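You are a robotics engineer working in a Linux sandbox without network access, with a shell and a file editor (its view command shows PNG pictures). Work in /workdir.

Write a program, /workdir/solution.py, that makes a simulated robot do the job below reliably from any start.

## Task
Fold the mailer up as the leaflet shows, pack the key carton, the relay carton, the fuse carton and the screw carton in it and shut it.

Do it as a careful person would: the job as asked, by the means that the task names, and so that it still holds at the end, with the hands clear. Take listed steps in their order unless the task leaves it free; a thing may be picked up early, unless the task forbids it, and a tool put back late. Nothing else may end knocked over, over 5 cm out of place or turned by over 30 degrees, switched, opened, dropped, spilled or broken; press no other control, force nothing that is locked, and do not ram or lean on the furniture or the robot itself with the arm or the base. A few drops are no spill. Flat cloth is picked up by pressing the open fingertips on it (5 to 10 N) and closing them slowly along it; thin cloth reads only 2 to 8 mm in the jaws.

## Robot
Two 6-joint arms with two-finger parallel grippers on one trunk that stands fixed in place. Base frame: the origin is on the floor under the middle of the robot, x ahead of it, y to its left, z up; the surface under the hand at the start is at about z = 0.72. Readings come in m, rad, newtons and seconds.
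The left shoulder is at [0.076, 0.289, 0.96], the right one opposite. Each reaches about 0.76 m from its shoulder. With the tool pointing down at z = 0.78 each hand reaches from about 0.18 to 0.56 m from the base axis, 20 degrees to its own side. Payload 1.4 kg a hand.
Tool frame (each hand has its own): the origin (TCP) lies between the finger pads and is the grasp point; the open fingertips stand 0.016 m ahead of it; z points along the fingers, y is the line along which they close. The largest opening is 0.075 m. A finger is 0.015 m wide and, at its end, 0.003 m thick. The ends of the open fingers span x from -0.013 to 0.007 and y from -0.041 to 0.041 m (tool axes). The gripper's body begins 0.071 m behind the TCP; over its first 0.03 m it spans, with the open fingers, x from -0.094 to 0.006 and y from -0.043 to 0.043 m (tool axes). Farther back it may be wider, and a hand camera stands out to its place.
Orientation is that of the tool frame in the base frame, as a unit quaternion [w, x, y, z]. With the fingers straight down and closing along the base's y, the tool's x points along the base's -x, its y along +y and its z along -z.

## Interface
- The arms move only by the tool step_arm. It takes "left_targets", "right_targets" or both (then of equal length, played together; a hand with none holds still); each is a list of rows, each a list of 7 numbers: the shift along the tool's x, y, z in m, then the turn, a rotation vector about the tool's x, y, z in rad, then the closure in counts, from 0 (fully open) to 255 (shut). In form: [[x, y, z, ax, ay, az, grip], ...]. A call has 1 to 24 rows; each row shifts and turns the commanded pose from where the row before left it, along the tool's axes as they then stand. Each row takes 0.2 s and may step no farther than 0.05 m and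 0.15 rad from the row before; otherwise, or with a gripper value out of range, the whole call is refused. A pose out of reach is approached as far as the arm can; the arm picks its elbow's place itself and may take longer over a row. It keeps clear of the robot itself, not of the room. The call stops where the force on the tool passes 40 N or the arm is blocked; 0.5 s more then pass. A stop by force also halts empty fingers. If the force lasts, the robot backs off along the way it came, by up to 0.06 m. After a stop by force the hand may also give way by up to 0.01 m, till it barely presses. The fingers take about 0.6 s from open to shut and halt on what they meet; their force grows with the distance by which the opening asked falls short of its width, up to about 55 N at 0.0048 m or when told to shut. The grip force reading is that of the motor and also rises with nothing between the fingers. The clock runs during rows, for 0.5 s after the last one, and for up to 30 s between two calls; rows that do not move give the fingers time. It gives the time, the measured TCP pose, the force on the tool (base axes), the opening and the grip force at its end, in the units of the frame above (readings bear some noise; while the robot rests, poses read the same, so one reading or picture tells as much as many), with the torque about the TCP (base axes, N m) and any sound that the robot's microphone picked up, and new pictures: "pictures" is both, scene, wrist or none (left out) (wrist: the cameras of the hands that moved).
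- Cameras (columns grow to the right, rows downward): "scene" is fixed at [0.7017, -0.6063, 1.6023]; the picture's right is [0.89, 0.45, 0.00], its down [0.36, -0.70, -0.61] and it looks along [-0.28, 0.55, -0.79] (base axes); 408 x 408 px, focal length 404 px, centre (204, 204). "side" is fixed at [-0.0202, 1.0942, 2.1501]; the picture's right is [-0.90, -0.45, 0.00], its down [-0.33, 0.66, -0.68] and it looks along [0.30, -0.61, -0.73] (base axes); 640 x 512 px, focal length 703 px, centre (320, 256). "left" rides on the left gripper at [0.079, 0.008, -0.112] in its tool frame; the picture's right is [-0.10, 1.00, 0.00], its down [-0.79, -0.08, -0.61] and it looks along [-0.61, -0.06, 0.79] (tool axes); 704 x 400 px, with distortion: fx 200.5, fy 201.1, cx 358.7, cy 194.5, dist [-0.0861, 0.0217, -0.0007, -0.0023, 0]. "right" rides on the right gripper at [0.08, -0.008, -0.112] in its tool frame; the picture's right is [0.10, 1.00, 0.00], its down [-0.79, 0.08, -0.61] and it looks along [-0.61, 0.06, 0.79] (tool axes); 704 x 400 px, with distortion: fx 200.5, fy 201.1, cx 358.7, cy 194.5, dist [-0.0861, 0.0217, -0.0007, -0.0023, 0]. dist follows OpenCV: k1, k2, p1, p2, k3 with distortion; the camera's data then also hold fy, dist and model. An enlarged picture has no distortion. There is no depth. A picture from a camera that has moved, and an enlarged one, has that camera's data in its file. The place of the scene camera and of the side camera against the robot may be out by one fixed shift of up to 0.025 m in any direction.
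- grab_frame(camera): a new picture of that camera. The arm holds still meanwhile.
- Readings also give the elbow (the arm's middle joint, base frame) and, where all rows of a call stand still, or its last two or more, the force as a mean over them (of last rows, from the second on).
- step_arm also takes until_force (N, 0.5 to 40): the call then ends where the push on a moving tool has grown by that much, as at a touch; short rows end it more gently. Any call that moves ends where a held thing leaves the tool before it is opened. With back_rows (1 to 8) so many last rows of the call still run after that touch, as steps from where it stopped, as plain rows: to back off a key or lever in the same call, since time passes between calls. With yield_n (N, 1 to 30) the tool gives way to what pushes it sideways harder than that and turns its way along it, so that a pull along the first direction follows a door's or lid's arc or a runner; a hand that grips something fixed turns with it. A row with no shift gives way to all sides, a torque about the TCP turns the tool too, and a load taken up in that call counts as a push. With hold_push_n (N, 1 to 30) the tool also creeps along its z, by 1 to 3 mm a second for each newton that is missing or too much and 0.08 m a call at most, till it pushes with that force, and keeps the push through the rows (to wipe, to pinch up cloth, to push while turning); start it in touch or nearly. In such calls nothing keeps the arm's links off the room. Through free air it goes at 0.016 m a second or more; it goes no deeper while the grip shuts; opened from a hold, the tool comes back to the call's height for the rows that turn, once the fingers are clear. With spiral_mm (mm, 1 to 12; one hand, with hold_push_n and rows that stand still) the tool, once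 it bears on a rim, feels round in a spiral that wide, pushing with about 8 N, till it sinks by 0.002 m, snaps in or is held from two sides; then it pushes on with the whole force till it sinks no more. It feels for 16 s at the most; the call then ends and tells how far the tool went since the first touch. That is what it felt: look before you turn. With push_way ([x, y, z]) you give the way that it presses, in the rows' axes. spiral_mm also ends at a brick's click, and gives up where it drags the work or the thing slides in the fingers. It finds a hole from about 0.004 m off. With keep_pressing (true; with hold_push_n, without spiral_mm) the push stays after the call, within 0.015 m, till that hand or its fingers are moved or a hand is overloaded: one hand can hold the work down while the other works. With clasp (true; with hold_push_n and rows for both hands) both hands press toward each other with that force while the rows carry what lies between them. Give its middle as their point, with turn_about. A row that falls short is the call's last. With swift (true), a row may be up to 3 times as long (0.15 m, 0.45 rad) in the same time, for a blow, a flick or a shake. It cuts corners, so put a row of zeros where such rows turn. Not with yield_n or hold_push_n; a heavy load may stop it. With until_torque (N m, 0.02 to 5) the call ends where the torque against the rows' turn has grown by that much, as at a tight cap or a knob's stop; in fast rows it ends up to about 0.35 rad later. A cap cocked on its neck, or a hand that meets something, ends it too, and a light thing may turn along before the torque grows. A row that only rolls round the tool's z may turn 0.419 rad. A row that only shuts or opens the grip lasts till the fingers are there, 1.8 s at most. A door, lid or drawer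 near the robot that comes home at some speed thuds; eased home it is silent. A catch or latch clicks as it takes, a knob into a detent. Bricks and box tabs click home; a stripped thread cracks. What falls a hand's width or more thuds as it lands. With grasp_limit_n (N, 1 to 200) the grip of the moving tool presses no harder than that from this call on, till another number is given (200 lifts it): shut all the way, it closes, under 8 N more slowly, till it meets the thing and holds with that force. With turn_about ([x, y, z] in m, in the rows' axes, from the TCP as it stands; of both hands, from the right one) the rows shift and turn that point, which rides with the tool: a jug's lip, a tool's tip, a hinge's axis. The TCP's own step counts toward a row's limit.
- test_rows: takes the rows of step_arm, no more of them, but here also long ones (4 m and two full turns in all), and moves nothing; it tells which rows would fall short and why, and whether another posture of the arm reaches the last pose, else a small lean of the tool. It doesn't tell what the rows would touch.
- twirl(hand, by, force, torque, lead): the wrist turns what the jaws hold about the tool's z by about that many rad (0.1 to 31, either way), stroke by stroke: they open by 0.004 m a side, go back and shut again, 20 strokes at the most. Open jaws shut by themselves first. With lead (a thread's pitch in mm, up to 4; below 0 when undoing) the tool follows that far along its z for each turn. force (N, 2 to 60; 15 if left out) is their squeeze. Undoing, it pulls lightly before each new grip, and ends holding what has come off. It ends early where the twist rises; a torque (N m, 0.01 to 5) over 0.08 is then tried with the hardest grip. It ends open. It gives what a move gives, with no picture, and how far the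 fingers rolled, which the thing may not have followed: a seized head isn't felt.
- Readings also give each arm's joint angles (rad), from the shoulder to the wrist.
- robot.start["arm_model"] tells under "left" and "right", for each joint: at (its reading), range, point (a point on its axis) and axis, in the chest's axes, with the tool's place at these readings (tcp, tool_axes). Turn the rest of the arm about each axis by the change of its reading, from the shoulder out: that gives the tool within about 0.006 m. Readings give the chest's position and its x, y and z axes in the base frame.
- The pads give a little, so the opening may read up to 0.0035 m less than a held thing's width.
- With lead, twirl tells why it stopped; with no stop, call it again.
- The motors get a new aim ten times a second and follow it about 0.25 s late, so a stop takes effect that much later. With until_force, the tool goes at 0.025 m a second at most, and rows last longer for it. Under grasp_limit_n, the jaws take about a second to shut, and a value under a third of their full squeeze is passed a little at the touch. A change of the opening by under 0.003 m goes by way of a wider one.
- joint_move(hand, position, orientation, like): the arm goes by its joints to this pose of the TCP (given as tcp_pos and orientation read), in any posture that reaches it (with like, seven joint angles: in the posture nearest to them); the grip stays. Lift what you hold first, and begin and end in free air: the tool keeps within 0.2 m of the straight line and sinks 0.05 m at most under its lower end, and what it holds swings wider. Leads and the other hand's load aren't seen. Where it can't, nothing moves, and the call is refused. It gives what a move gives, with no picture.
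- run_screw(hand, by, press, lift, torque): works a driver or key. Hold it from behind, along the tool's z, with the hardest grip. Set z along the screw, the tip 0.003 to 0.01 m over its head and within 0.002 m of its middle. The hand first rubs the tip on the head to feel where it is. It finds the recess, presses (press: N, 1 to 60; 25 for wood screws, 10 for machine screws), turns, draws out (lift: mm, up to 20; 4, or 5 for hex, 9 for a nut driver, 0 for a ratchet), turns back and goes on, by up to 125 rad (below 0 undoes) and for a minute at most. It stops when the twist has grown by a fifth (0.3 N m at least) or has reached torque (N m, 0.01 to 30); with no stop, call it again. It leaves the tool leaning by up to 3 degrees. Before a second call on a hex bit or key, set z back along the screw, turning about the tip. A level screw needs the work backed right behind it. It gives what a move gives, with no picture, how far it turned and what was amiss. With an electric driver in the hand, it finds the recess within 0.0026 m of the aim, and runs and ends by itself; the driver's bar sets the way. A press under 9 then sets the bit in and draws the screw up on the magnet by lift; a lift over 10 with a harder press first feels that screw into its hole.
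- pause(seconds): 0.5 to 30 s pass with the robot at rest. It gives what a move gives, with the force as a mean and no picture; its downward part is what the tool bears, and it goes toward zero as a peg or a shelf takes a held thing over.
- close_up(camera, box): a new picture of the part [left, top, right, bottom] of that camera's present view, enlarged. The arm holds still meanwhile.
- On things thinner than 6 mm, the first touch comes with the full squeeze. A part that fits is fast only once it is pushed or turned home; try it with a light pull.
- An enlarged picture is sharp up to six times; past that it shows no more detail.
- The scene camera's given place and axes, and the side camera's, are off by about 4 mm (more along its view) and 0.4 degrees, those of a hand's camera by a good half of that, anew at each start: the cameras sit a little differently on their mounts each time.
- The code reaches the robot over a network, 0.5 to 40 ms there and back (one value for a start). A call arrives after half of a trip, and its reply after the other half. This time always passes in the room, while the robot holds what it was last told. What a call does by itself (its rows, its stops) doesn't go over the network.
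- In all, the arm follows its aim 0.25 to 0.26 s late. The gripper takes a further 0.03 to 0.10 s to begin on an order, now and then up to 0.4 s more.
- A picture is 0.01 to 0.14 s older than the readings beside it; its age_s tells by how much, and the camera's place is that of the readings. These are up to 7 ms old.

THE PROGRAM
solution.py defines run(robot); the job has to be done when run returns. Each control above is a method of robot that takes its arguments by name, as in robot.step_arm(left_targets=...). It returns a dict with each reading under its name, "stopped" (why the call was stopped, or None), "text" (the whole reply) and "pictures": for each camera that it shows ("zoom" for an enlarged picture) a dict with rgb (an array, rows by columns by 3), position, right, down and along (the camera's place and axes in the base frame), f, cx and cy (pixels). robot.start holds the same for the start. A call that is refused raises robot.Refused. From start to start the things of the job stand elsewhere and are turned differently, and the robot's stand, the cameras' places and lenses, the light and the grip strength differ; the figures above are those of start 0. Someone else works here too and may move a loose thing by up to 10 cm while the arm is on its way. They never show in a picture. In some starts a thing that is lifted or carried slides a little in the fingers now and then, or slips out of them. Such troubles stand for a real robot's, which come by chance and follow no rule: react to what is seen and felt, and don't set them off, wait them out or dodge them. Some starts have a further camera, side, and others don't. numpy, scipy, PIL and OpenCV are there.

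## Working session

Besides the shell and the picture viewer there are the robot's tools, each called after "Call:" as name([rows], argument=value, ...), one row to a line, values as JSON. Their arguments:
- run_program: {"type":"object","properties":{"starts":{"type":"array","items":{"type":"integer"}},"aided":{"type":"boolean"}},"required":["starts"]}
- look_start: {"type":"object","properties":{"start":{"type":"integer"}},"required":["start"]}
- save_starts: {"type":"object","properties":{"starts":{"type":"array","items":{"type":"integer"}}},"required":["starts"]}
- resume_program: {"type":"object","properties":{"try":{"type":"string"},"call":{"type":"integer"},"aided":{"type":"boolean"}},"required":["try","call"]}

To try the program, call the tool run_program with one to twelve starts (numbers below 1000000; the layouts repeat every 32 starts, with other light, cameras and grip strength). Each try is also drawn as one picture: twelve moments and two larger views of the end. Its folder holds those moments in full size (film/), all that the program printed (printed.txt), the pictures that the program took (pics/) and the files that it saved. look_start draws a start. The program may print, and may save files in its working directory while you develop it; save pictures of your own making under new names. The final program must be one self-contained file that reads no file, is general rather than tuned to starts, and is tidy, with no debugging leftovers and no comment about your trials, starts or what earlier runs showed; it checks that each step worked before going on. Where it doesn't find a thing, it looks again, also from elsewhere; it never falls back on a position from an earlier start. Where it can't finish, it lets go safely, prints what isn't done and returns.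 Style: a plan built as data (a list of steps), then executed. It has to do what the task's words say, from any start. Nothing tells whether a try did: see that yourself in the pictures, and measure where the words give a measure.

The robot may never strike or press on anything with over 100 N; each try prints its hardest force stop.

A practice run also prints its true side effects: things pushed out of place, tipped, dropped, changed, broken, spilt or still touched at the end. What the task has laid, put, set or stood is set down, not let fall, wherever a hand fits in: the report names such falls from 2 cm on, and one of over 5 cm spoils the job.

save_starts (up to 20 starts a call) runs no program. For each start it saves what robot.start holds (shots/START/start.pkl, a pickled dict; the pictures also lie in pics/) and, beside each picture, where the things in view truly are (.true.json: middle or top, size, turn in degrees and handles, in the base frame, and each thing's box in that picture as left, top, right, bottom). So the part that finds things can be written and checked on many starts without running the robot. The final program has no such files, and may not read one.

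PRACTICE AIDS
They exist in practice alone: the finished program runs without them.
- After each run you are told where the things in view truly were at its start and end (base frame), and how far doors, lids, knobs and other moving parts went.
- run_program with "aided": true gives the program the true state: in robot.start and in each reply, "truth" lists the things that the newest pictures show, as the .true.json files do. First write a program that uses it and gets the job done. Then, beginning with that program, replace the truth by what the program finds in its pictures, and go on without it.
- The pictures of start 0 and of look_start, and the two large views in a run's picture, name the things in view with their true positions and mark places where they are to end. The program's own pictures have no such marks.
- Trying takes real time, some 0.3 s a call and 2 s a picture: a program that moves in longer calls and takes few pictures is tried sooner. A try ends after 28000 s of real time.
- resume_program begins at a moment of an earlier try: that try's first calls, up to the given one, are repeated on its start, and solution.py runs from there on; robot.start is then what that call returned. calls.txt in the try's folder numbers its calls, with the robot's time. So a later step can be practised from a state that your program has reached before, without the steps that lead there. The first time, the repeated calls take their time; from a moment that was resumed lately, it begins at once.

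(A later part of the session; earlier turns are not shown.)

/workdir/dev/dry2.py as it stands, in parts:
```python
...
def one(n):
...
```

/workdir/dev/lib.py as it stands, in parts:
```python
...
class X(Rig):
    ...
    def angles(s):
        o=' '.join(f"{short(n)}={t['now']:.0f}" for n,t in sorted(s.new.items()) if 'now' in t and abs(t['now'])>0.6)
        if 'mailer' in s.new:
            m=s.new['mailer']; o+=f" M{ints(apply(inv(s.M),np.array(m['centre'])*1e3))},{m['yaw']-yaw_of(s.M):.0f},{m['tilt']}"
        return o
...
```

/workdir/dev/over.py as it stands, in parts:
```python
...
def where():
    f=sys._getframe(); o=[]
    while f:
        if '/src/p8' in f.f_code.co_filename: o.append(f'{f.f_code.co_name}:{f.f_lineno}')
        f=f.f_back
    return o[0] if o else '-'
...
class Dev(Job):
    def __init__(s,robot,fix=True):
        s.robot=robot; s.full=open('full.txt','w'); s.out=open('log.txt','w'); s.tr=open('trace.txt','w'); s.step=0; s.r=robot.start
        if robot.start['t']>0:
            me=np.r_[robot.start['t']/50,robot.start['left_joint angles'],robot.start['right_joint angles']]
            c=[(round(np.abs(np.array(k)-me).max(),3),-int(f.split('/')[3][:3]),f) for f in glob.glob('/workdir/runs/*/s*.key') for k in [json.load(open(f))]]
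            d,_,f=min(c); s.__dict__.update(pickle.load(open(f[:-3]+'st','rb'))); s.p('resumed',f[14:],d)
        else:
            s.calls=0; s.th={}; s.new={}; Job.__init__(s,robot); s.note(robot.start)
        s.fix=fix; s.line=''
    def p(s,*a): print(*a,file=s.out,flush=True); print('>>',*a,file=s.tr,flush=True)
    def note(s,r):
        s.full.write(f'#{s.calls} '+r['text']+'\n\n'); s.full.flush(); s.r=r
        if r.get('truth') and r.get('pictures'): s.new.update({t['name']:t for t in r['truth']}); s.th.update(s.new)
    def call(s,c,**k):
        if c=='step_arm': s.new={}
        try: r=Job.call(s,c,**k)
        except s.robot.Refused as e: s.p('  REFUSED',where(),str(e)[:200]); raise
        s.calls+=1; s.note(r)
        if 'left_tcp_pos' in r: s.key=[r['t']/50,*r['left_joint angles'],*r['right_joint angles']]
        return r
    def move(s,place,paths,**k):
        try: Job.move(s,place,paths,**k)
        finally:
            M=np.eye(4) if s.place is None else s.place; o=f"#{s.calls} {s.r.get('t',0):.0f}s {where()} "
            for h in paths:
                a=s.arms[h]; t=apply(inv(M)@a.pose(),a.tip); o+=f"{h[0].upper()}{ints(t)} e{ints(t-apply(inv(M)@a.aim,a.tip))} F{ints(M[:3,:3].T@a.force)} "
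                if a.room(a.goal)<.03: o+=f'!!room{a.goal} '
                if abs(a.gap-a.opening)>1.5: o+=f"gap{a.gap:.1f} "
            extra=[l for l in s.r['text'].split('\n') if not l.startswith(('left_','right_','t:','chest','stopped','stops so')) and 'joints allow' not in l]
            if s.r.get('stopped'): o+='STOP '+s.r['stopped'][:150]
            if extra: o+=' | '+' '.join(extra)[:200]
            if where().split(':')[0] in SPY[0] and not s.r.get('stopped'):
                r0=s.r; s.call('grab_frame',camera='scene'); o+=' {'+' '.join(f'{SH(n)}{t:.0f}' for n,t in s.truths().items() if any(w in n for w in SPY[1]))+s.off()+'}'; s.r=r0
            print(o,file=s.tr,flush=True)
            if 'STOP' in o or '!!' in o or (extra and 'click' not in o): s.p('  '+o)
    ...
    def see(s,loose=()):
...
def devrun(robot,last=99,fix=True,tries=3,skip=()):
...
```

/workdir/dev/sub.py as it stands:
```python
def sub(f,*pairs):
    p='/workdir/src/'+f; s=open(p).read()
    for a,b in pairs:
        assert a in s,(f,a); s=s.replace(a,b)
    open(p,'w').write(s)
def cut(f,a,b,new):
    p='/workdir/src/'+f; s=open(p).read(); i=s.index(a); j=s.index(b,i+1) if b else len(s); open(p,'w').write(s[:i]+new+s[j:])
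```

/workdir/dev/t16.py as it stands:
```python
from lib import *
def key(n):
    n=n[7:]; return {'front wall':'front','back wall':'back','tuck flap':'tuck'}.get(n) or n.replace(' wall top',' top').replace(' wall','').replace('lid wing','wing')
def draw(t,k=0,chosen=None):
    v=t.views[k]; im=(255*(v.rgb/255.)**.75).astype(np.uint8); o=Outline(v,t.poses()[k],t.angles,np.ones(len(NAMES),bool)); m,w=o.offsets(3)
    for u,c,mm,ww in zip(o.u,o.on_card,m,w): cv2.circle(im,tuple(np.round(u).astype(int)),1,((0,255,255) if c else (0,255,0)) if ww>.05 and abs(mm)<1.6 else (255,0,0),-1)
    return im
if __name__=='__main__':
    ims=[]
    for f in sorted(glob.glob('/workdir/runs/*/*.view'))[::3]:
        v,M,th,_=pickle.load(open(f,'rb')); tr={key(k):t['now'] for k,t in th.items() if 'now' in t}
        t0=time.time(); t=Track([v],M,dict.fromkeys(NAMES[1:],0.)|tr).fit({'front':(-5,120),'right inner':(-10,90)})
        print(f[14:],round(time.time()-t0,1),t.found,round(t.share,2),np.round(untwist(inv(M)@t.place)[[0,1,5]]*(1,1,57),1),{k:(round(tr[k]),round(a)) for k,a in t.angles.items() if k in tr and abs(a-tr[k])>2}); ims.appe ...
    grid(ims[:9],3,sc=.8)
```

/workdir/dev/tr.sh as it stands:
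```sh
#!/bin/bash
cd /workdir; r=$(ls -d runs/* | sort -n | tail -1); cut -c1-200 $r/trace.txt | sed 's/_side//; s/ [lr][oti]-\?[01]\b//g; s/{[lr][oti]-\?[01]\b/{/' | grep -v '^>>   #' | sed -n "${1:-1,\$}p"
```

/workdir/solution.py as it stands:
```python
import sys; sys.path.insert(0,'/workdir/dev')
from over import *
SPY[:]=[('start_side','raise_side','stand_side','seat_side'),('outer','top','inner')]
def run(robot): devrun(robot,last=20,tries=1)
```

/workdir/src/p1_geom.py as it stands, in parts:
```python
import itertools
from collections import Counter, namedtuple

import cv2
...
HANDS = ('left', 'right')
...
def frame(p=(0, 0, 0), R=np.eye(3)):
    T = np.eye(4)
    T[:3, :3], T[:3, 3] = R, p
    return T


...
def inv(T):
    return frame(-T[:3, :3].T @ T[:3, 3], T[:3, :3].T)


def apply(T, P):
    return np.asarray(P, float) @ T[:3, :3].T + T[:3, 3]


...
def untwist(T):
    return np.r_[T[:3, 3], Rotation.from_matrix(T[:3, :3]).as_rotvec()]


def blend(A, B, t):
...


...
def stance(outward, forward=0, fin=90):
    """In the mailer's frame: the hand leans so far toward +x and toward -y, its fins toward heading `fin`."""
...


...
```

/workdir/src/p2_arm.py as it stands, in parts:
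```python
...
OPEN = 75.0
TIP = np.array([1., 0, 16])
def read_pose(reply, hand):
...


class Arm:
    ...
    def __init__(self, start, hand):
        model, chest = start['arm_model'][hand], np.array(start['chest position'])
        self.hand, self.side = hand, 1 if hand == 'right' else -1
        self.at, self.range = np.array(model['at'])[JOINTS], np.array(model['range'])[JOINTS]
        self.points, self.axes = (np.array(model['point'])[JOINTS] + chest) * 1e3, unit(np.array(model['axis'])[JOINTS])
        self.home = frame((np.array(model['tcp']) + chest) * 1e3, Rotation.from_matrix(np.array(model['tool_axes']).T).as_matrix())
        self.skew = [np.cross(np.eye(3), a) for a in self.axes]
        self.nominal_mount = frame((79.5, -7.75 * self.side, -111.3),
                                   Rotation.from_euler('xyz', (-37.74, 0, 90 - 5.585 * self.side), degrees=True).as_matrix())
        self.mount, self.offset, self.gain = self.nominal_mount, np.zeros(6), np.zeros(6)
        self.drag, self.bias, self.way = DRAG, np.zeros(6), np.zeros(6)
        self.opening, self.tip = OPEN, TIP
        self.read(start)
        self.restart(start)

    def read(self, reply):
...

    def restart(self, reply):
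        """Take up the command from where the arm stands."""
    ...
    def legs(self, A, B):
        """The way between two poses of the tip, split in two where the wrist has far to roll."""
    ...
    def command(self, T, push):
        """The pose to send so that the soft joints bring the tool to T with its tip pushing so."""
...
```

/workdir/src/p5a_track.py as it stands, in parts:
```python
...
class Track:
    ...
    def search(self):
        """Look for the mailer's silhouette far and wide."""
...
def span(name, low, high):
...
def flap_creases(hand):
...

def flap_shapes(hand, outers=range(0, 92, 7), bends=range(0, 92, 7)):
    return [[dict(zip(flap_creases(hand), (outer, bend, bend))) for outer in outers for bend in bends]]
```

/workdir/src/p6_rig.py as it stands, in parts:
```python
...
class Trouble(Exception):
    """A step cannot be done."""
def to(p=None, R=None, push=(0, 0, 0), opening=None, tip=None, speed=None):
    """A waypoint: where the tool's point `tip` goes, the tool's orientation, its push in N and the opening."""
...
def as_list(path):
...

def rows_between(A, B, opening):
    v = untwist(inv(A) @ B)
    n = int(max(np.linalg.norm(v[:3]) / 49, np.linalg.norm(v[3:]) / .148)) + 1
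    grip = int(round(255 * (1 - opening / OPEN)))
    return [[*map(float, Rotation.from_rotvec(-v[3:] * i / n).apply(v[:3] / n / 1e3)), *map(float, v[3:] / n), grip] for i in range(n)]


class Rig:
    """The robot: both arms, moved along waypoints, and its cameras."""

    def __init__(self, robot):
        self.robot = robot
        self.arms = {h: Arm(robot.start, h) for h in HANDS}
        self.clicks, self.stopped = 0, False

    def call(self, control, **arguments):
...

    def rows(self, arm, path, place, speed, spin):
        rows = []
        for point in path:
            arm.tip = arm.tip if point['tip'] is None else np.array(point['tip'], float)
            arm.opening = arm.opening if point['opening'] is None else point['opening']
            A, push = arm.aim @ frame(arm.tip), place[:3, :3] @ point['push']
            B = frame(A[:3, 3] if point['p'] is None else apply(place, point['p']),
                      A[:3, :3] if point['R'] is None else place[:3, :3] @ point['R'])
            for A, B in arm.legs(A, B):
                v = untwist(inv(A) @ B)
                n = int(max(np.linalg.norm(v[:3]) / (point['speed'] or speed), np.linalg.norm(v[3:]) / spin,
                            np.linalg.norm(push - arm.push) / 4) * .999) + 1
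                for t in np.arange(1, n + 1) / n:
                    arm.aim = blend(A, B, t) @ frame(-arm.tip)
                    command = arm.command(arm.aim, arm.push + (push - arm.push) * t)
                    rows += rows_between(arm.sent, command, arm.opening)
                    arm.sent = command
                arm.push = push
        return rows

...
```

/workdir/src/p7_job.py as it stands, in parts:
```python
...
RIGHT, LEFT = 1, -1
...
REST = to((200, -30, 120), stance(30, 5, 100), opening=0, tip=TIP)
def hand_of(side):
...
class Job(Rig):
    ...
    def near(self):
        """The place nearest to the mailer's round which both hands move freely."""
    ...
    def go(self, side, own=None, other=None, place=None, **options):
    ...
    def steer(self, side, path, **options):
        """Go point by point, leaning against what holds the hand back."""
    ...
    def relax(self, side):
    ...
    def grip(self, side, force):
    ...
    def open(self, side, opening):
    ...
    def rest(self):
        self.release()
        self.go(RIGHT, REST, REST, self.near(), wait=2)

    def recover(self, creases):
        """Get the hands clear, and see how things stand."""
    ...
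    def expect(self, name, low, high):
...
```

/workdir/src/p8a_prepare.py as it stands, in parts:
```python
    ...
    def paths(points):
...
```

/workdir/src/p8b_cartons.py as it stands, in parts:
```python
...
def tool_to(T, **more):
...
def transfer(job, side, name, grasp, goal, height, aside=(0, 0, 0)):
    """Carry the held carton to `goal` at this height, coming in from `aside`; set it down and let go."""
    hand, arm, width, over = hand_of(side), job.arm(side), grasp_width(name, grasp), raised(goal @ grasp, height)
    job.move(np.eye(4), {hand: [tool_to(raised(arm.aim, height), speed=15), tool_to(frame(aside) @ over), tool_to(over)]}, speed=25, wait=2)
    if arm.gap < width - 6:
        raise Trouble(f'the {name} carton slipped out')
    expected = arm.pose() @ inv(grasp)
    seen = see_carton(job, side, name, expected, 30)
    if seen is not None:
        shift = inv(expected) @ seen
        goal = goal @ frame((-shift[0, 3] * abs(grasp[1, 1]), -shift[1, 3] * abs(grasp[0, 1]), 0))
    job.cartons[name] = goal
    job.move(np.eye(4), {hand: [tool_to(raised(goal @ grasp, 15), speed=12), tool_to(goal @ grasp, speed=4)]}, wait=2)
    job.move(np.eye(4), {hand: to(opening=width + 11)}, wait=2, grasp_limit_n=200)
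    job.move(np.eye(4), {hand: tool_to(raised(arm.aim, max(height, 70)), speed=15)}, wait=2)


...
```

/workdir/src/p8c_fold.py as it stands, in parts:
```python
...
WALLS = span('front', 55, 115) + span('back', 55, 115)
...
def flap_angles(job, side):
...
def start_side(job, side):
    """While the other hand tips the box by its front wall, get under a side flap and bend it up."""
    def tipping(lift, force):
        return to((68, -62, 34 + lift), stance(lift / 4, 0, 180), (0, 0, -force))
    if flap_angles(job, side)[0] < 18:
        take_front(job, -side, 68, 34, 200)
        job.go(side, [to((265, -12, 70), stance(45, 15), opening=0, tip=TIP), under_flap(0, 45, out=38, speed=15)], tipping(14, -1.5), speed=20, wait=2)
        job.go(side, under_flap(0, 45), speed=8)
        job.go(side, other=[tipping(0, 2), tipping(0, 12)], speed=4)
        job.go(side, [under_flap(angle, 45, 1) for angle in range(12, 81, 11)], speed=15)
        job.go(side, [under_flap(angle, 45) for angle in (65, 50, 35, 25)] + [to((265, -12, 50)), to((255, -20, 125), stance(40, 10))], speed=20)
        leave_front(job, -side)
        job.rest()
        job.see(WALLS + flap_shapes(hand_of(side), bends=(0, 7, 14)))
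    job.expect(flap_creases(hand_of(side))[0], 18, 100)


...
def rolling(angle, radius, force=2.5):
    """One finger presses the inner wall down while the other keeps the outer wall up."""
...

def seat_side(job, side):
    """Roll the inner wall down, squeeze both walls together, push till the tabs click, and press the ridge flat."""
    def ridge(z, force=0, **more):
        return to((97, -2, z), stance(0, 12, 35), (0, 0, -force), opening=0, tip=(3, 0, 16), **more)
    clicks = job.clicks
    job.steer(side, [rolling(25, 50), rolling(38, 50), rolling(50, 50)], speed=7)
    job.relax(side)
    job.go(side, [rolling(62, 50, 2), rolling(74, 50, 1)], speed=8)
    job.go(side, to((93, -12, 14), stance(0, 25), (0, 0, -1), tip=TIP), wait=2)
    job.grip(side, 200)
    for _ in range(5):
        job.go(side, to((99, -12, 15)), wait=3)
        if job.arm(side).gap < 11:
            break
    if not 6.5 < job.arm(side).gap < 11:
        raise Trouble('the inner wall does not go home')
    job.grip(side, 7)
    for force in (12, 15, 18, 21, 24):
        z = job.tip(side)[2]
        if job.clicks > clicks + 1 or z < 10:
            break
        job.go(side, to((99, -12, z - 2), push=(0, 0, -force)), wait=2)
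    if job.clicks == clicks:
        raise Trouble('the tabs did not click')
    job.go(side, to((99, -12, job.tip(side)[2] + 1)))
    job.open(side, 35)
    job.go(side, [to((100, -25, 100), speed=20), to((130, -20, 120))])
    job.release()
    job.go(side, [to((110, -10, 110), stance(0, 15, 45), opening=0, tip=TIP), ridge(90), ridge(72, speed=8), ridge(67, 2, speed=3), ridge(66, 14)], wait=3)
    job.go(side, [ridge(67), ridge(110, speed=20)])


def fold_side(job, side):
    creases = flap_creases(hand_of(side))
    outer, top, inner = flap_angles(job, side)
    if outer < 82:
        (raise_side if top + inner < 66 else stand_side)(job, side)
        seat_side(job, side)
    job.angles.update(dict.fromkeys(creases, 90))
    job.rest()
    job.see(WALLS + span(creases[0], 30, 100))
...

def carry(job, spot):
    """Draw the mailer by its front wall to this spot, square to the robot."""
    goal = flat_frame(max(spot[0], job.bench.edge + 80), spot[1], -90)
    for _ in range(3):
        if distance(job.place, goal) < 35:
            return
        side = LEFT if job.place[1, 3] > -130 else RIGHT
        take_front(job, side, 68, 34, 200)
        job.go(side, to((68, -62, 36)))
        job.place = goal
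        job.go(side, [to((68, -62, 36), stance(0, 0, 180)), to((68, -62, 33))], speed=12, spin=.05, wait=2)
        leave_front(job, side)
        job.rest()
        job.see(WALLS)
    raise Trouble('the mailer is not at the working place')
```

```bash
cd /workdir/dev; cat > e2.py <<'EOF'
from sub import *
sub('p1_geom.py',('import itertools\n','import itertools\nimport re\n'))
cut('p6_rig.py','def rows_between','class Rig','''def row_between(A, B, opening):
    v = untwist(inv(A) @ B)
    return [*map(float, v[:3] / 1e3), *map(float, v[3:]), int(round(255 * (1 - opening / OPEN)))]


def in_rows(sent, script):
    """The script, a list of {hand: (pose, opening)}, with steps put in where a row would be too long."""
    rows = []
    for order in script:
        steps = [untwist(inv(sent[h]) @ T) for h, (T, _) in order.items()]
        n = int(max(max(np.linalg.norm(v[:3]) / 49, np.linalg.norm(v[3:]) / .148) for v in steps)) + 1
        rows += [{h: (blend(sent[h], T, i / n), opening) for h, (T, opening) in order.items()} for i in range(1, n + 1)]
        sent = {h: T for h, (T, _) in order.items()}
    return rows


''')
cut('p6_rig.py','    def rows(self',None,'''    def orders(self, arm, path, place, speed, spin):
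        """The commanded poses and openings, row by row, that take one arm along its waypoints."""
        orders = []
        for point in path:
            arm.tip = arm.tip if point['tip'] is None else np.array(point['tip'], float)
            arm.opening = arm.opening if point['opening'] is None else point['opening']
            A, push = arm.aim @ frame(arm.tip), place[:3, :3] @ point['push']
            B = frame(A[:3, 3] if point['p'] is None else apply(place, point['p']),
                      A[:3, :3] if point['R'] is None else place[:3, :3] @ point['R'])
            for A, B in arm.legs(A, B):
                v = untwist(inv(A) @ B)
                n = int(max(np.linalg.norm(v[:3]) / (point['speed'] or speed), np.linalg.norm(v[3:]) / spin,
                            np.linalg.norm(push - arm.push) / 4) * .999) + 1
                for t in np.arange(1, n + 1) / n:
                    arm.aim = blend(A, B, t) @ frame(-arm.tip)
                    orders.append((arm.command(arm.aim, arm.push + (push - arm.push) * t), arm.opening))
                arm.push = push
        return orders

    def move(self, place, paths, speed=35, spin=.13, wait=1, **options):
        """Play waypoints, given per hand in the frame `place`; speed and spin are per row."""
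        orders = {h: self.orders(self.arms[h], as_list(p), place, speed, spin) for h, p in paths.items()}
        self.play([{h: o[min(i, len(o) - 1)] for h, o in orders.items()} for i in range(max(map(len, orders.values())) + wait)], **options)

    def play(self, script, carrying=False, **options):
        """Send the script. A stop because card has left a finger is passed over, unless a hand is carrying."""
        while script:
            sent = {h: arm.sent for h, arm in self.arms.items()}
            script, self.stopped = in_rows(sent, script), True
            rows = {h + '_targets': [row_between(A, *order[h]) for A, order in zip([sent[h]] + [order[h][0] for order in script], script[:24])]
                    for h in script[0]}
            reply = self.call('step_arm', **rows, **options)
            slip = re.search(r'row (\\d+).*left the tool', reply['stopped'] or '')
            if slip and not carrying:
                script = [{h: (sent[h], arm.opening) for h, arm in self.arms.items()} | order for order in script[int(slip[1]):] or script[-1:]]
                for hand, arm in self.arms.items():
                    arm.sent, arm.adrift = read_pose(reply, hand), True
            elif reply['stopped'] or 'out of reach' in reply['text']:
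                raise Trouble(reply['stopped'] or 'a pose was out of reach')
            else:
                for hand, (T, _) in script[:24][-1].items():
                    self.arms[hand].sent = T
                script, self.stopped = script[24:], False

    def anchor(self):
        """After a stop the arms hold commands that are known only roughly: give them exact ones. For free air only."""
        for hand, arm in self.arms.items():
            if arm.adrift:
                x, y, z, w = Rotation.from_matrix(arm.sent[:3, :3]).as_quat()
                self.call('joint_move', hand=hand, position=list(map(float, arm.sent[:3, 3] / 1e3)), orientation=list(map(float, (w, x, y, z))))
                arm.adrift = False

    def draw_back(self):
        """Stop pushing, let go and draw both hands back."""
        reply = self.call('pause', seconds=.5)
        for arm in self.arms.values():
            if self.stopped:
                arm.restart(reply)
            arm.bias, arm.adrift = np.zeros(6), arm.adrift or self.stopped
        self.move(np.eye(4), {h: to() for h in HANDS})
        self.move(np.eye(4), {h: to(opening=min(a.gap + 20, OPEN) * (a.gap > 1)) for h, a in self.arms.items()}, wait=2, grasp_limit_n=200)
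        self.move(np.eye(4), {h: to(apply(a.aim, a.tip - (0, 0, 30)) + (0, 0, 45)) for h, a in self.arms.items()}, speed=12)
        self.anchor()
''')
sub('p2_arm.py',("self.opening, self.tip = OPEN, TIP","self.opening, self.tip, self.adrift = OPEN, TIP, False"))
sub('p7_job.py',("        self.go(RIGHT, REST, REST, self.near(), wait=2)\n","        self.go(RIGHT, REST, REST, self.near(), wait=2)\n        self.anchor()\n"))
sub('p8b_cartons.py',("tool_to(over)]}, speed=25, wait=2)","tool_to(over)]}, speed=25, wait=2, carrying=True)"),("tool_to(goal @ grasp, speed=4)]}, wait=2)","tool_to(goal @ grasp, speed=4)]}, wait=2, carrying=True)"))
sub('p8c_fold.py',("speed=12, spin=.05, wait=2)","speed=12, spin=.05, wait=2, carrying=True)"),("flap_shapes(hand_of(side), bends=(0, 7, 14))","flap_shapes(hand_of(side), most=20)"))
cut('p5a_track.py','def flap_shapes',None,'''def flap_shapes(hand, most=130):
    """A side flap bends at the top crease before it does at the inner one."""
    shapes = [(outer, min(bend, 56), max(bend - 56, 2)) for outer in range(0, 92, 6) for bend in range(2, most, 10)]
    return [[dict(zip(flap_creases(hand), shape)) for shape in shapes + [(90, 90, 90)]]]
''')
s=open('over.py').read()
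s=s.replace("        s.fix=fix; s.line=''\n","        s.fix=fix; s.line=''\n        for a in s.arms.values(): a.adrift=getattr(a,'adrift',False)\n")
s=s.replace("        s.calls+=1; s.note(r)\n","        s.calls+=1; s.note(r)\n        if 'left the tool' in (r.get('stopped') or ''): s.p(f'  #{s.calls} {where()} left the tool')\n")
open('over.py','w').write(s)
EOF
python3 e2.py; sed -i "s/'start_side',//" ../solution.py; python3 -c "import over"; python3 t27.py 079;  sed -n 1,53p dry2.py | cut -c1-220
```

```text
4
079_start60/see254 2.7s 0.67 rt42(58) ro63(51) ri42(32)
"""Plays the plan with ideal arms; reports reach per step."""
import sys; sys.path.insert(0,'/workdir/dev')
import lib
from lib import *
import multiprocessing as mp
cv2.setNumThreads(1)
def callers():
    f=sys._getframe(); o={}
    while f: o.setdefault(f.f_code.co_name,f); f=f.f_back
    return o
class R_:
    class Refused(Exception): pass
class Dry(Job):
    def __init__(s,n):
        r=R_(); r.start=load(n); Job.__init__(s,r); th=truth(n); m=th['mailer']; s.place=flat_frame(*np.array(m['centre'][:2])*1e3,m['yaw']); s.worst=[]; s.t=0; s.log=[]; s.trace=[]
        s.cartons={k:flat_frame(*np.array(th[k+' carton']['centre'][:2])*1e3,th[k+' carton']['yaw']) for k in CARTONS}
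        s.bench=Bench([View(p) for p in r.start['pictures'].values()],footprint(s.place)+[rectangle(T,CARTONS[k][0]+30,CARTONS[k][1]+30) for k,T in s.cartons.items()])
        for a in s.arms.values():
            a.command=(lambda T,push,a=a,f=a.command: s.cmd(a,f,T,push))
    def cmd(s,a,f,T,push):
        c=f(T,push); cam=apply(c,(86,0,-117)); plat=(cam[0]-190)/200 if 735<cam[2]<880 else 1; miss=a.solve(T,a.goal)[1]
        room=a.room(a.goal) if miss<1 else -1
        s.trace.append((a.hand,T,a.opening,s.place,dict(s.angles)))
        if min(room,plat)<.1:
            fs=[v for k,v in callers().items() if 'p8' in v.f_code.co_filename or k=='one']; s.worst.append((round(min(room,plat),2),a.hand[0]+'P'*int(plat<room),f'{fs[0].f_code.co_name}:{fs[0].f_lineno}'))
        return c
    def call(s,c,**k):
        s.t+=.6+.2*len(k.get('left_targets',k.get('right_targets',[]))); C=callers(); s.clicks+=1
        for h,a in s.arms.items():
            a.q=a.goal.copy(); a.force=np.zeros(3)
            if h+'_targets' in k:
                a.gap=a.opening
                if a.opening==0:
                    for n,g in(('take_front',2),('pinch_up',60),('seat_side',9),('pinch_wing',7),('pick',0),('transfer',0)):
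                        if n in C: a.gap=g or C[n].f_locals['width']-1.5; break
        return dict(stopped=None,text='')
    def see(s,loose=()): s.t+=2
    def see_closely(s,side): return s.place
    def expect(s,n,lo,hi): s.angles[n]=30 if lo==20 else 90
lib.see_carton=lambda job,side,name,T,span=0:T
def one(n):
    j=Dry(n); o=f'{n} edge{j.bench.edge:.0f}'; t0=time.time()
    for a,side in((j.arms['left'],-1),(j.arms['right'],1)): j.go(side,to(LOOKOUTS[1][0],leaning(*LOOKOUTS[1][1]),tip=TIP),place=ROOM)
    for k,st in enumerate(PLAN[1:last],1):
        j.worst=[]; was={k:v for k,v in j.cartons.items()}
        try: st.action(j,*st.arguments)
        except Trouble as e: o+=f' [{st.title}: {e}]'; break
        if st.action is plan_route: o+=f' st{ints(j.route[-1][:2,3])}'
        if st.action is clear and was[st.arguments[0]] is not j.cartons[st.arguments[0]]: o+=f' {st.arguments[0][0]}{ints(j.cartons[st.arguments[0]][:2,3])}'
        if j.worst: o+=f' {k}:'+','.join(map(str,min(j.worst)))
    return o+f' t={j.t:.0f} cpu{time.time()-t0:.0f}'
if __name__=='__main__':
    last=int(sys.argv[1]); print('\n'.join(mp.Pool(2).map(one,eval(sys.argv[2]))))
```

Call:
resume_program(try="079_start60", call=218, aided=true)

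```text
start 60: the program ran to its end; ended at 501 s after 53 calls; force stops 0; side effects: none; picture: runs/080_start60/film.png
truly, at the start (base frame, m): mailer middle [0.373, -0.12, 0.721], turned -91.0 degrees; key carton middle [0.305, 0.154, 0.728], turned -101.0 degrees; mailer inside top [0.377, -0.12, 0.723], turned -91.0 degrees; relay carton middle [0.5, 0.094, 0.73], turned -6.0 degrees; fuse carton middle [0.466, -0.332, 0.728], turned -17.0 degrees; screw carton middle [0.334, -0.416, 0.728], turned -169.0 degrees; mailer left front ear middle [0.283, 0.009, 0.721], turned to -0.0 degrees (shut 90.0, open 0.0); mailer right front ear middle [0.28, -0.246, 0.721], turned to -0.0 degrees (shut 90.0, open 0.0); mailer right outer wall middle [0.371, -0.255, 0.721], turned to 0.0 degrees (shut 90.0, open 0.0); mailer right wall top middle [0.371, -0.29, 0.721], turned to 0.0 degrees (shut 90.0, open 0.0); mailer left wall top middle [0.376, 0.05, 0.721], turned to 0.0 degrees (shut 90.0, open 0.0); mailer right inner wall middle [0.37, -0.324, 0.721], turned to 0.0 degrees (shut 90.0, open 0.0); mailer left outer wall middle [0.375, 0.015, 0.721], turned to 0.0 degrees (shut 90.0, open 0.0); mailer left inner wall middle [0.376, 0.084, 0.721], turned to 0.0 degrees (shut 90.0, open 0.0); mailer front wall middle [0.28, -0.119, 0.721], turned to 0.0 degrees (shut 90.0, open 0.0); mailer right back ear middle [0.463, -0.249, 0.721], turned to 0.0 degrees (shut 90.0, open 0.0)
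truly, at the end (base frame, m): mailer middle [0.394, -0.075, 0.721], turned -91.0 degrees; key carton middle [0.245, 0.26, 0.728], turned 46.0 degrees; mailer inside top [0.398, -0.075, 0.723], turned -91.0 degrees; relay carton middle [0.512, 0.263, 0.73], turned 136.0 degrees; fuse carton middle [0.484, -0.376, 0.728], turned 175.0 degrees; screw carton middle [0.28, -0.454, 0.728], turned -93.0 degrees; mailer left inner wall middle [0.396, 0.111, 0.779], turned to 1.3 degrees (shut 90.0, open 0.0); mailer left wall top middle [0.396, 0.083, 0.759], turned to 1.2 degrees (shut 90.0, open 0.0); mailer right wall top middle [0.392, -0.175, 0.786], turned to 69.4 degrees (shut 90.0, open 0.0); mailer right lid wing middle [0.46, -0.192, 0.845], turned to -1.7 degrees (shut 90.0, open 0.0); mailer left lid wing middle [0.462, 0.039, 0.845], turned to 0.0 degrees (shut 90.0, open 0.0); mailer left outer wall middle [0.396, 0.054, 0.739], turned to 34.2 degrees (shut 90.0, open 0.0); mailer right outer wall middle [0.392, -0.179, 0.753], turned to 89.9 degrees (shut 90.0, open 0.0); mailer right front ear middle [0.357, -0.175, 0.753], turned to 89.6 degrees (shut 90.0, open 0.0); mailer left front ear middle [0.36, 0.025, 0.753], turned to 90.1 degrees (shut 90.0, open 0.0); mailer right inner wall middle [0.392, -0.172, 0.756], turned to 109.3 degrees (shut 90.0, open 0.0)
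truly, parts that move: mailer left front ear turns from 90 (shut) to 0 (open) degrees: -0 at the start, -0 to 90.3 on the way, 90.1 at the end; mailer right front ear turns from 90 (shut) to 0 (open) degrees: -0 at the start, -0 to 111.8 on the way, 89.6 at the end; mailer right outer wall turns from 90 (shut) to 0 (open) degrees: 0 at the start, 0 to 90.7 on the way, 89.9 at the end; mailer right wall top turns from 90 (shut) to 0 (open) degrees: 0 at the start, -0.7 to 98.9 on the way, 69.4 at the end; mailer left wall top turns from 90 (shut) to 0 (open) degrees: 0 at the start, -0.1 to 7.1 on the way, 1.2 at the end; mailer right inner wall turns from 90 (shut) to 0 (open) degrees: 0 at the start, 0 to 110.7 on the way, 109.3 at the end; mailer left outer wall turns from 90 (shut) to 0 (open) degrees: 0 at the start, 0 to 75.1 on the way, 34.2 at the end; mailer left inner wall turns from 90 (shut) to 0 (open) degrees: 0 at the start, 0 to 6.3 on the way, 1.3 at the end
Could not fold the right side wall up and lock it: the tabs did not click
```

```bash
cd /workdir; dev/tr.sh | sed 's/ d\[[^}]*}/}/'
```

```text
>> resumed 079_start60/s218.key 0.002
== 19 fold the right side wall up and lock it
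#219 464s raise:224 R[263,-14,41] e[-1,-2,0] F[0,0,1]  {lo34 ro33}
#221 467s raise:225 R[101,-14,94] e[-1,-2,1] F[2,0,-1]  {ri3 rt4 lo34 ro90}
#223 469s raise:226 R[78,-13,90] e[-6,-1,3] F[1,0,5]  {ri13 rt37 ro90 lo34}
#225 470s raise:226 R[76,-12,82] e[-3,0,0] F[-1,0,5]  {rt54 ri11 ro90 lo34}
#227 471s raise:226 R[79,-13,71] e[4,-1,-4] F[0,0,3]  {rt84 ro81 ri11 lo34}
#229 472s raise:226 R[79,-12,66] e[6,0,-1] F[2,-1,6]  {rt93 ro80 ri12 lo34}
#231 473s raise:226 R[79,-12,65] e[5,0,4] F[3,-2,10]  {rt89 ro81 ri18 lo34}
#233 474s raise:228 R[64,-11,57] e[-1,1,0] F[3,-3,8]  {rt90 ri19 ro91 lo34}
#235 475s raise:228 R[56,-12,51] e[0,0,-2] F[1,-1,4]  {rt92 ri21 ro91 lo34}
#237 476s seat:255 R[52,-13,42] e[1,-1,-3] F[1,0,3]  {ri22 rt98 ro90 lo34}
#239 477s seat:255 R[53,-13,34] e[-3,-1,-1] F[0,-2,2]  {ri30 rt99 ro90 lo34}
#241 478s seat:255 R[64,-13,27] e[1,-1,0] F[-2,1,4]  {ri44 ro90 rt99 lo34}
#243 479s seat:257 R[79,-10,23] e[-3,2,6] F[-1,-3,11]  {ri62 ro90 rt98 lo34}
#245 480s seat:258 R[90,-11,16] e[-3,1,2] F[0,-2,6]  {ri64 ro89 rt98 lo34}
#247 482s seat:259 R[96,-11,16] e[3,1,2] F[2,0,6] gap8.7  {ro90 ri110 rt70 lo34}
#249 484s seat:261 R[99,-11,16] e[0,1,1] F[0,1,0] gap8.7  {ro90 ri111 rt70 lo34}
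#251 484s seat:266 R[99,-11,16] e[0,1,1] F[-2,1,0] gap8.7  {ro90 ri111 rt70 lo34}
#253 486s seat:271 R[98,-11,16] e[-1,1,2] F[-2,0,13] gap8.7  {ro90 ri111 rt69 lo34}
#255 487s seat:271 R[97,-11,15] e[-2,1,1] F[-1,-2,18] gap8.7  {ro90 ri111 rt69 lo34}
#257 488s seat:271 R[97,-12,15] e[-2,0,2] F[0,-1,22] gap8.7  {ro90 ri111 rt70 lo34}
#259 490s seat:271 R[98,-14,13] e[-1,-2,0] F[-1,-3,24] gap8.7  {ro90 ri110 rt70 lo34}
#261 491s seat:271 R[98,-15,11] e[-1,-3,-1] F[-1,-1,26] gap8.7  {ro90 ri110 rt70 lo34}
>> 19 fold(1,) #218-262 FAIL the tabs did not click
>>     rfe90 ro90 ri110 lfe90 rt70 rbe90 F87 lo34 lbe88  d[2,-2],-0.2
#265 494s - L[-63,-32,3] e[0,-3,1] F[-1,-2,4] R[98,-11,16] e[-1,1,5] F[1,-4,8] gap8.7 
#266 495s - L[-64,-32,3] e[-1,-4,1] F[-1,-2,4] R[100,-15,11] e[1,-3,-1] F[-1,-1,1] 
#267 497s - L[-64,-35,75] e[-1,0,-1] F[-1,-1,0] R[99,-24,85] e[0,1,1] F[1,0,-1] 
#268 499s - R[99,-23,131] e[0,2,1] F[1,0,0] L[-64,-36,129] e[0,-1,-1] F[0,1,-1] 
#269 501s - R[201,-25,119] e[1,0,-1] F[-1,-1,1] L[-202,-32,121] e[-3,2,1] F[0,1,-1] 
>>   see#271 0.72/679 mv[2,3],-0.4 d[4,1],-0.7 ro95(90) rt61(69) OVR ri20(109) OVR 
>> END 2 271
```

```bash
cd /workdir/dev; cat > e2.py <<'EOF'
from sub import *
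cut('p8c_fold.py','def seat_side','def carry','''def seat_side(job, side):
    """Roll the inner wall down, and squeeze both walls together just hard enough for the tabs to reach their slots."""
    job.steer(side, [rolling(25, 50), rolling(38, 50), rolling(50, 50)], speed=7)
    job.relax(side)
    job.go(side, [rolling(62, 50, 2), rolling(74, 50, 1)], speed=8)
    job.go(side, to((93, -12, 12), stance(0, 25), (0, 0, -1), tip=TIP), wait=2)
    for force in (14, 20, 27, 36, 200, 200):
        job.grip(side, force)
        job.go(side, to((99, -12, 13)), wait=2)
        if job.arm(side).gap < 11:
            break
    if not 6.5 < job.arm(side).gap < 11:
        raise Trouble('the inner wall does not go home')
    job.open(side, 35)
    job.go(side, [to((100, -25, 100), speed=20), to((130, -20, 120))])


def press_ridge(job, side):
    def ridge(z, force=0, **more):
        return to((97, -2, z), stance(0, 12, 35), (0, 0, -force), opening=0, tip=(3, 0, 16), **more)
    job.go(side, [to((110, -10, 110), stance(0, 15, 45), opening=0, tip=TIP), ridge(90), ridge(74, speed=8), ridge(67, 2, speed=3), ridge(66, 14)], wait=3)
    job.go(side, ridge(66, 22), wait=2)
    job.go(side, [ridge(67), ridge(110, speed=20)])


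def fold_side(job, side):
    creases, clicks = flap_creases(hand_of(side)), job.clicks
    outer, top, inner = flap_angles(job, side)
    if outer < 82:
        (raise_side if top + inner < 66 else stand_side)(job, side)
        seat_side(job, side)
    job.angles.update(dict.fromkeys(creases, 90))
    job.rest()
    job.see(WALLS + span(creases[0], 30, 100))
    job.expect(creases[0], 82, 98)
    press_ridge(job, side)
    job.rest()
    if job.clicks == clicks:
        raise Trouble('the tabs did not click')


''')
EOF
python3 e2.py; sed -i "s/'raise_side',//; s/'seat_side'/'seat_side','press_ridge'/" ../solution.py; sed -i "s/if where().split(':')\[0\] in SPY\[0\]/if any(f in SPY[0] for f in stack())/" over.py; cat >> over.py <<'EOF'
def stack():
    f=sys._getframe(); o=[]
    while f: o.append(f.f_code.co_name); f=f.f_back
    return o
EOF
python3 -c "import over"
```

```text
(no output)
```

Call:
resume_program(try="079_start60", call=218, aided=true)

```text
start 60: the program ran to its end; ended at 575 s after 110 calls; force stops 0; side effects: none; picture: runs/081_start60/film.png
truly, at the start (base frame, m): mailer middle [0.373, -0.12, 0.721], turned -91.0 degrees; key carton middle [0.305, 0.154, 0.728], turned -101.0 degrees; mailer inside top [0.377, -0.12, 0.723], turned -91.0 degrees; relay carton middle [0.5, 0.094, 0.73], turned -6.0 degrees; fuse carton middle [0.466, -0.332, 0.728], turned -17.0 degrees; screw carton middle [0.334, -0.416, 0.728], turned -169.0 degrees; mailer left front ear middle [0.283, 0.009, 0.721], turned to -0.0 degrees (shut 90.0, open 0.0); mailer right front ear middle [0.28, -0.246, 0.721], turned to -0.0 degrees (shut 90.0, open 0.0); mailer right outer wall middle [0.371, -0.255, 0.721], turned to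 0.0 degrees (shut 90.0, open 0.0); mailer right wall top middle [0.371, -0.29, 0.721], turned to 0.0 degrees (shut 90.0, open 0.0); mailer left wall top middle [0.376, 0.05, 0.721], turned to 0.0 degrees (shut 90.0, open 0.0); mailer right inner wall middle [0.37, -0.324, 0.721], turned to 0.0 degrees (shut 90.0, open 0.0); mailer left outer wall middle [0.375, 0.015, 0.721], turned to 0.0 degrees (shut 90.0, open 0.0); mailer left inner wall middle [0.376, 0.084, 0.721], turned to 0.0 degrees (shut 90.0, open 0.0); mailer front wall middle [0.28, -0.119, 0.721], turned to 0.0 degrees (shut 90.0, open 0.0); mailer right back ear middle [0.463, -0.249, 0.721], turned to 0.0 degrees (shut 90.0, open 0.0)
truly, at the end (base frame, m): mailer middle [0.394, -0.076, 0.721], turned -91.0 degrees; key carton middle [0.245, 0.26, 0.728], turned 46.0 degrees; mailer inside top [0.398, -0.076, 0.723], turned -91.0 degrees; relay carton middle [0.512, 0.263, 0.73], turned 136.0 degrees; fuse carton middle [0.484, -0.376, 0.728], turned 175.0 degrees; screw carton middle [0.28, -0.454, 0.728], turned -93.0 degrees; mailer right wall top middle [0.393, -0.176, 0.785], turned to 82.5 degrees (shut 90.0, open 0.0); mailer right lid wing middle [0.462, -0.192, 0.845], turned to -1.7 degrees (shut 90.0, open 0.0); mailer left wall top middle [0.396, 0.025, 0.784], turned to 93.7 degrees (shut 90.0, open 0.0); mailer left lid wing middle [0.465, 0.039, 0.845], turned to 0.0 degrees (shut 90.0, open 0.0); mailer right outer wall middle [0.393, -0.179, 0.753], turned to 89.6 degrees (shut 90.0, open 0.0); mailer left outer wall middle [0.396, 0.028, 0.753], turned to 89.6 degrees (shut 90.0, open 0.0); mailer right front ear middle [0.358, -0.175, 0.753], turned to 89.5 degrees (shut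 90.0, open 0.0); mailer right inner wall middle [0.393, -0.172, 0.754], turned to 96.8 degrees (shut 90.0, open 0.0); mailer left inner wall middle [0.395, 0.021, 0.753], turned to 85.6 degrees (shut 90.0, open 0.0); mailer right back ear middle [0.428, -0.176, 0.753], turned to 89.5 degrees (shut 90.0, open 0.0)
truly, parts that move: mailer left front ear turns from 90 (shut) to 0 (open) degrees: -0 at the start, -0 to 99.9 on the way, 89.5 at the end; mailer right front ear turns from 90 (shut) to 0 (open) degrees: -0 at the start, -0 to 116.1 on the way, 89.5 at the end; mailer right outer wall turns from 90 (shut) to 0 (open) degrees: 0 at the start, 0 to 90.6 on the way, 89.6 at the end; mailer right wall top turns from 90 (shut) to 0 (open) degrees: 0 at the start, 0 to 98.4 on the way, 82.5 at the end; mailer left wall top turns from 90 (shut) to 0 (open) degrees: 0 at the start, 0 to 99.4 on the way, 93.7 at the end; mailer right inner wall turns from 90 (shut) to 0 (open) degrees: 0 at the start, 0 to 107.6 on the way, 96.8 at the end; mailer left outer wall turns from 90 (shut) to 0 (open) degrees: 0 at the start, 0 to 90.4 on the way, 89.6 at the end; mailer left inner wall turns from 90 (shut) to 0 (open) degrees: 0 at the start, 0 to 106.6 on the way, 85.6 at the end
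```

```bash
cd /workdir; dev/tr.sh | sed 's/ d\[[^}]*}/}/; s/ lo3[34]//' | grep -v 'raise:\|seat:25[3-5]'
```

```text
>> resumed 080_start60/s218.key 0.002
== 19 fold the right side wall up and lock it
#228 476s seat:252 R[49,-8,46] e[-2,4,1] F[1,-1,5]  {ri32 rt83 ro91}
#230 477s seat:252 R[56,-15,30] e[0,-3,-5] F[0,0,1]  {ri36 ro88 rt98}
#232 478s seat:252 R[64,-15,25] e[1,-3,-3] F[-2,0,2]  {ri46 ro89 rt98}
#239 482s seat:257 R[90,-12,19] e[-3,0,7] F[2,-3,11] gap24.9  {ri64 ro90 rt96}
#241 484s seat:258 R[92,-12,20] e[-7,0,7] F[-2,-1,5] gap24.1  {ri66 ro89 rt96}
#243 484s seat:257 R[92,-12,20] e[-7,0,7] F[1,-2,7] gap23.0  {ri72 ro89 rt92}
#245 486s seat:258 R[93,-12,20] e[-6,0,7] F[1,-1,8] gap21.3  {ri78 ro89 rt88}
#247 487s seat:257 R[94,-13,20] e[-5,-1,7] F[2,-2,6] gap19.5  {ri85 ro90 rt82}
#249 488s seat:258 R[94,-12,20] e[-5,0,7] F[0,-2,6] gap19.0  {ri86 ro90 rt81}
#251 489s seat:257 R[99,-12,19] e[0,0,6] F[0,-2,4] gap9.0  {ro90 ri108 rt72}
#253 490s seat:258 R[99,-12,19] e[0,0,6] F[-1,0,3] gap8.6  {ro90 ri108 rt72}
#255 492s seat:263 R[99,-12,19] e[0,0,6] F[0,-1,0]  {ro90 ri100 rt79}
#257 494s seat:264 R[131,-20,119] e[1,0,-1] F[0,1,-2]  {lo34 rt79 ro90 ri100}
#259 498s fold:282 L[-201,-32,117] e[-1,-2,-3] F[0,1,-1] 
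#260 500s fold:282 R[202,-27,119] e[2,-1,-1] F[0,-2,0] L[-200,-36,117] e[-1,-1,-3] F[-1,1,0] 
>>   see#264 0.71/645 mv[3,3],-0.5 d[5,1],-0.7 F87 B88 ro91 [rt80] [ri100]
#265 507s press_ridge:270 R[97,-4,66] e[0,-2,0] F[1,1,18]  | heard: click, click {rt80 ri99 ro90}
#267 509s press_ridge:271 R[98,-6,65] e[1,-4,-1] F[2,0,23]  {rt81 ri98 ro90}
#269 511s press_ridge:272 R[96,-2,110] e[-1,0,0] F[0,1,0]  {rt82 ri97 ro90}
#271 514s fold:286 R[200,-23,119] e[-1,1,-1] F[-1,-1,0] L[-201,-35,118] e[-2,1,-2] F[-1,-1,0] 
>> 19 fold #218 514s
== 20 fold the left side wall up and lock it
#281 532s seat:252 L[-51,-11,45] e[0,1,1] F[-2,-2,2]  {li15 lt99 lo90 ri97 ro90 rt82}
#283 533s seat:252 L[-56,-10,37] e[0,2,2] F[-1,0,2]  {li25 lt99 lo90 ri97 ro90 rt82}
#285 534s seat:252 L[-64,-9,29] e[-1,3,2] F[0,0,1] gap41.0  {li38 lo90 lt99 ri97 ro90 rt82}
#292 540s seat:257 L[-92,-7,23] e[1,5,11] F[-2,-1,8] gap24.7  {li64 lo90 lt96 ri97 ro90 rt82}
#294 542s seat:258 L[-95,-6,23] e[4,6,10] F[0,-1,3] gap23.0  {li68 lo89 lt94 ri97 ro90 rt82}
#296 542s seat:257 L[-95,-6,22] e[4,6,9] F[-2,-1,5] gap22.7  {li72 lo90 lt91 ri97 ro90 rt82}
#298 544s seat:258 L[-95,-6,22] e[4,6,9] F[-1,0,3] gap22.4  {li72 lo90 lt91 ri97 ro90 rt82}
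#300 545s seat:257 L[-95,-6,22] e[4,6,9] F[-1,-1,5] gap21.4  {li77 lo90 lt86 ri97 ro90 rt82}
#302 546s seat:258 L[-96,-6,23] e[3,6,10] F[-2,-3,8] gap18.9  {li87 lo90 lt80 ri97 ro90 rt82}
#304 548s seat:257 L[-96,-7,23] e[3,5,10] F[-2,-1,6] gap18.1  {li90 lo90 lt78 ri97 ro90 rt82}
#306 549s seat:258 L[-96,-7,23] e[3,5,10] F[-3,-2,7] gap15.9  {li97 lo90 lt74 ri97 ro90 rt82}
#308 550s seat:257 L[-100,-7,22] e[-1,5,9] F[1,0,3] gap8.5  {li107 lo90 lt74 ri97 ro90 rt82}
#310 551s seat:258 L[-100,-7,22] e[-1,5,9] F[0,0,3] gap8.5  {li107 lo90 lt74 ri97 ro90 rt82}
#312 553s seat:263 L[-100,-7,22] e[-1,5,9] F[0,0,1]  {li100 lo90 lt79 ri97 ro90 rt82}
#314 555s seat:264 L[-131,-18,121] e[-1,2,1] F[1,2,0]  {ri97 ro90 rt82 lt79 lo90}
#316 559s fold:282 R[202,-32,117] e[2,-2,-3] F[0,-1,0] 
#317 561s fold:282 R[202,-26,118] e[1,-2,-2] F[1,-1,-1] L[-202,-36,118] e[-3,0,-2] F[-1,-2,0] 
>>   see#321 0.74/707 mv[-2,1],0.1 d[2,2],-0.6 F89 B86 lo91 [lt80] [rt82] [li100] [ri97]
#322 568s press_ridge:270 L[-99,-2,66] e[-2,0,0] F[1,0,14]  | heard: click, click {lt90 li89 lo90 rt82 ro90}
#324 569s press_ridge:271 L[-99,-4,64] e[-2,-2,-2] F[1,0,25]  {lt95 lo90 li86 rt82 ro90}
#326 572s press_ridge:272 L[-97,-2,109] e[0,0,-1] F[0,0,-1]  {lt94 lo90 li86 rt82 ro90}
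#328 575s fold:286 R[202,-24,119] e[1,1,-1] F[1,0,1] L[-201,-36,119] e[-2,0,-1] F[0,-2,-1] 
>> 20 fold #271 575s
>> END 0 328
```

```bash
cd /workdir/dev; cat > e2.py <<'EOF'
from sub import *
sub('p8c_fold.py',("for force in (14, 20, 27, 36, 200, 200):","for force in (36, 200, 200, 200):"),
("""    job.open(side, 35)
    job.go(side, [to((100, -25""","""    job.grip(side, 10)
    job.open(side, 35)
    job.go(side, [to((100, -25"""))
cut('p8c_fold.py','def press_ridge','def fold_side','''def press_ridge(job, side):
    """Press on the side wall, so that its tabs click home and its top lies level."""
    def ridge(x, z, force=0, **more):
        return to((x, -2, z), stance(0, 12, 35), (0, 0, -force), opening=0, tip=(3, 0, 16), **more)
    job.go(side, [to((110, -10, 110), stance(0, 15, 45), opening=0, tip=TIP), ridge(98, 90)])
    for x in (98, 95.5):
        job.go(side, [ridge(x, 74, speed=8), ridge(x, 67, 2, speed=3), ridge(x, 66, 18)], wait=3)
        job.go(side, [ridge(x, 67), ridge(x, 74)])
    job.go(side, ridge(98, 110))


''')
EOF
python3 e2.py; cat > ../solution.py <<'EOF'
import sys; sys.path.insert(0,'/workdir/dev')
from over import *
SPY[:]=[('pinch_wing','fold_tuck','swing_lid','press_lid'),('lid','wing','tuck','back')]
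def run(robot): devrun(robot,tries=2)
EOF
sed -i "s/if any(w in n for w in SPY\[1\]))/if n.split()[-1] in SPY[1])/" over.py; python3 -c "import over"
```

```text
(no output)
```

Call:
resume_program(try="081_start60", call=328, aided=true)

```text
start 60: the program ran to its end; ended at 909 s after 235 calls; force stops 0; side effects: fuse carton was let fall 2 cm into its place; picture: runs/082_start60/film.png
truly, at the start (base frame, m): mailer middle [0.373, -0.12, 0.721], turned -91.0 degrees; key carton middle [0.305, 0.154, 0.728], turned -101.0 degrees; mailer inside top [0.377, -0.12, 0.723], turned -91.0 degrees; relay carton middle [0.5, 0.094, 0.73], turned -6.0 degrees; fuse carton middle [0.466, -0.332, 0.728], turned -17.0 degrees; screw carton middle [0.334, -0.416, 0.728], turned -169.0 degrees; mailer left front ear middle [0.283, 0.009, 0.721], turned to -0.0 degrees (shut 90.0, open 0.0); mailer right front ear middle [0.28, -0.246, 0.721], turned to -0.0 degrees (shut 90.0, open 0.0); mailer right outer wall middle [0.371, -0.255, 0.721], turned to 0.0 degrees (shut 90.0, open 0.0); mailer right wall top middle [0.371, -0.29, 0.721], turned to 0.0 degrees (shut 90.0, open 0.0); mailer left wall top middle [0.376, 0.05, 0.721], turned to 0.0 degrees (shut 90.0, open 0.0); mailer right inner wall middle [0.37, -0.324, 0.721], turned to 0.0 degrees (shut 90.0, open 0.0); mailer left outer wall middle [0.375, 0.015, 0.721], turned to 0.0 degrees (shut 90.0, open 0.0); mailer left inner wall middle [0.376, 0.084, 0.721], turned to 0.0 degrees (shut 90.0, open 0.0); mailer front wall middle [0.28, -0.119, 0.721], turned to 0.0 degrees (shut 90.0, open 0.0); mailer right back ear middle [0.463, -0.249, 0.721], turned to 0.0 degrees (shut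 90.0, open 0.0)
truly, at the end (base frame, m): mailer middle [0.41, 0.067, 0.721], turned -100.0 degrees; key carton middle [0.442, 0.06, 0.731], turned -100.0 degrees; mailer inside top [0.414, 0.066, 0.723], turned -100.0 degrees; relay carton middle [0.411, 0.109, 0.741], turned 75.0 degrees; fuse carton middle [0.397, 0.062, 0.731], turned -104.0 degrees; screw carton middle [0.388, 0.006, 0.731], turned 81.0 degrees; mailer left lid wing middle [0.424, 0.153, 0.804], turned to 102.8 degrees (shut 90.0, open 0.0); mailer left wall top middle [0.428, 0.165, 0.784], turned to 92.9 degrees (shut 90.0, open 0.0); mailer left outer wall middle [0.428, 0.169, 0.753], turned to 89.6 degrees (shut 90.0, open 0.0); mailer left inner wall middle [0.427, 0.162, 0.753], turned to 86.5 degrees (shut 90.0, open 0.0); mailer tuck flap middle [0.351, 0.077, 0.847], turned to 58.8 degrees (shut 90.0, open 0.0); mailer lid middle [0.423, 0.064, 0.821], turned to 51.7 degrees (shut 90.0, open 0.0); mailer front wall middle [0.35, 0.078, 0.753], turned to 91.2 degrees (shut 90.0, open 0.0); mailer right wall top middle [0.392, -0.032, 0.785], turned to 83.2 degrees (shut 90.0, open 0.0); mailer right lid wing middle [0.392, -0.022, 0.803], turned to 94.8 degrees (shut 90.0, open 0.0); mailer right outer wall middle [0.392, -0.035, 0.753], turned to 89.6 degrees (shut 90.0, open 0.0)
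truly, parts that move: mailer left front ear turns from 90 (shut) to 0 (open) degrees: -0 at the start, -0 to 99.9 on the way, 89.5 at the end; mailer right front ear turns from 90 (shut) to 0 (open) degrees: -0 at the start, -0 to 116.1 on the way, 89.6 at the end; mailer right outer wall turns from 90 (shut) to 0 (open) degrees: 0 at the start, 0 to 90.6 on the way, 89.6 at the end; mailer right wall top turns from 90 (shut) to 0 (open) degrees: 0 at the start, 0 to 98.4 on the way, 83.2 at the end; mailer left wall top turns from 90 (shut) to 0 (open) degrees: 0 at the start, 0 to 99.4 on the way, 92.9 at the end; mailer right inner wall turns from 90 (shut) to 0 (open) degrees: 0 at the start, 0 to 107.6 on the way, 96.1 at the end; mailer left outer wall turns from 90 (shut) to 0 (open) degrees: 0 at the start, 0 to 90.4 on the way, 89.6 at the end; mailer left inner wall turns from 90 (shut) to 0 (open) degrees: 0 at the start, 0 to 106.6 on the way, 86.5 at the end
Could not pack the relay carton: the relay carton is not seen
Could not press the lid shut: the lid panel stands at 48 degrees
Could not fold the left wing and the tuck flap: the front wall was missed
Could not fold the left wing and the tuck flap: the front wall was missed
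```

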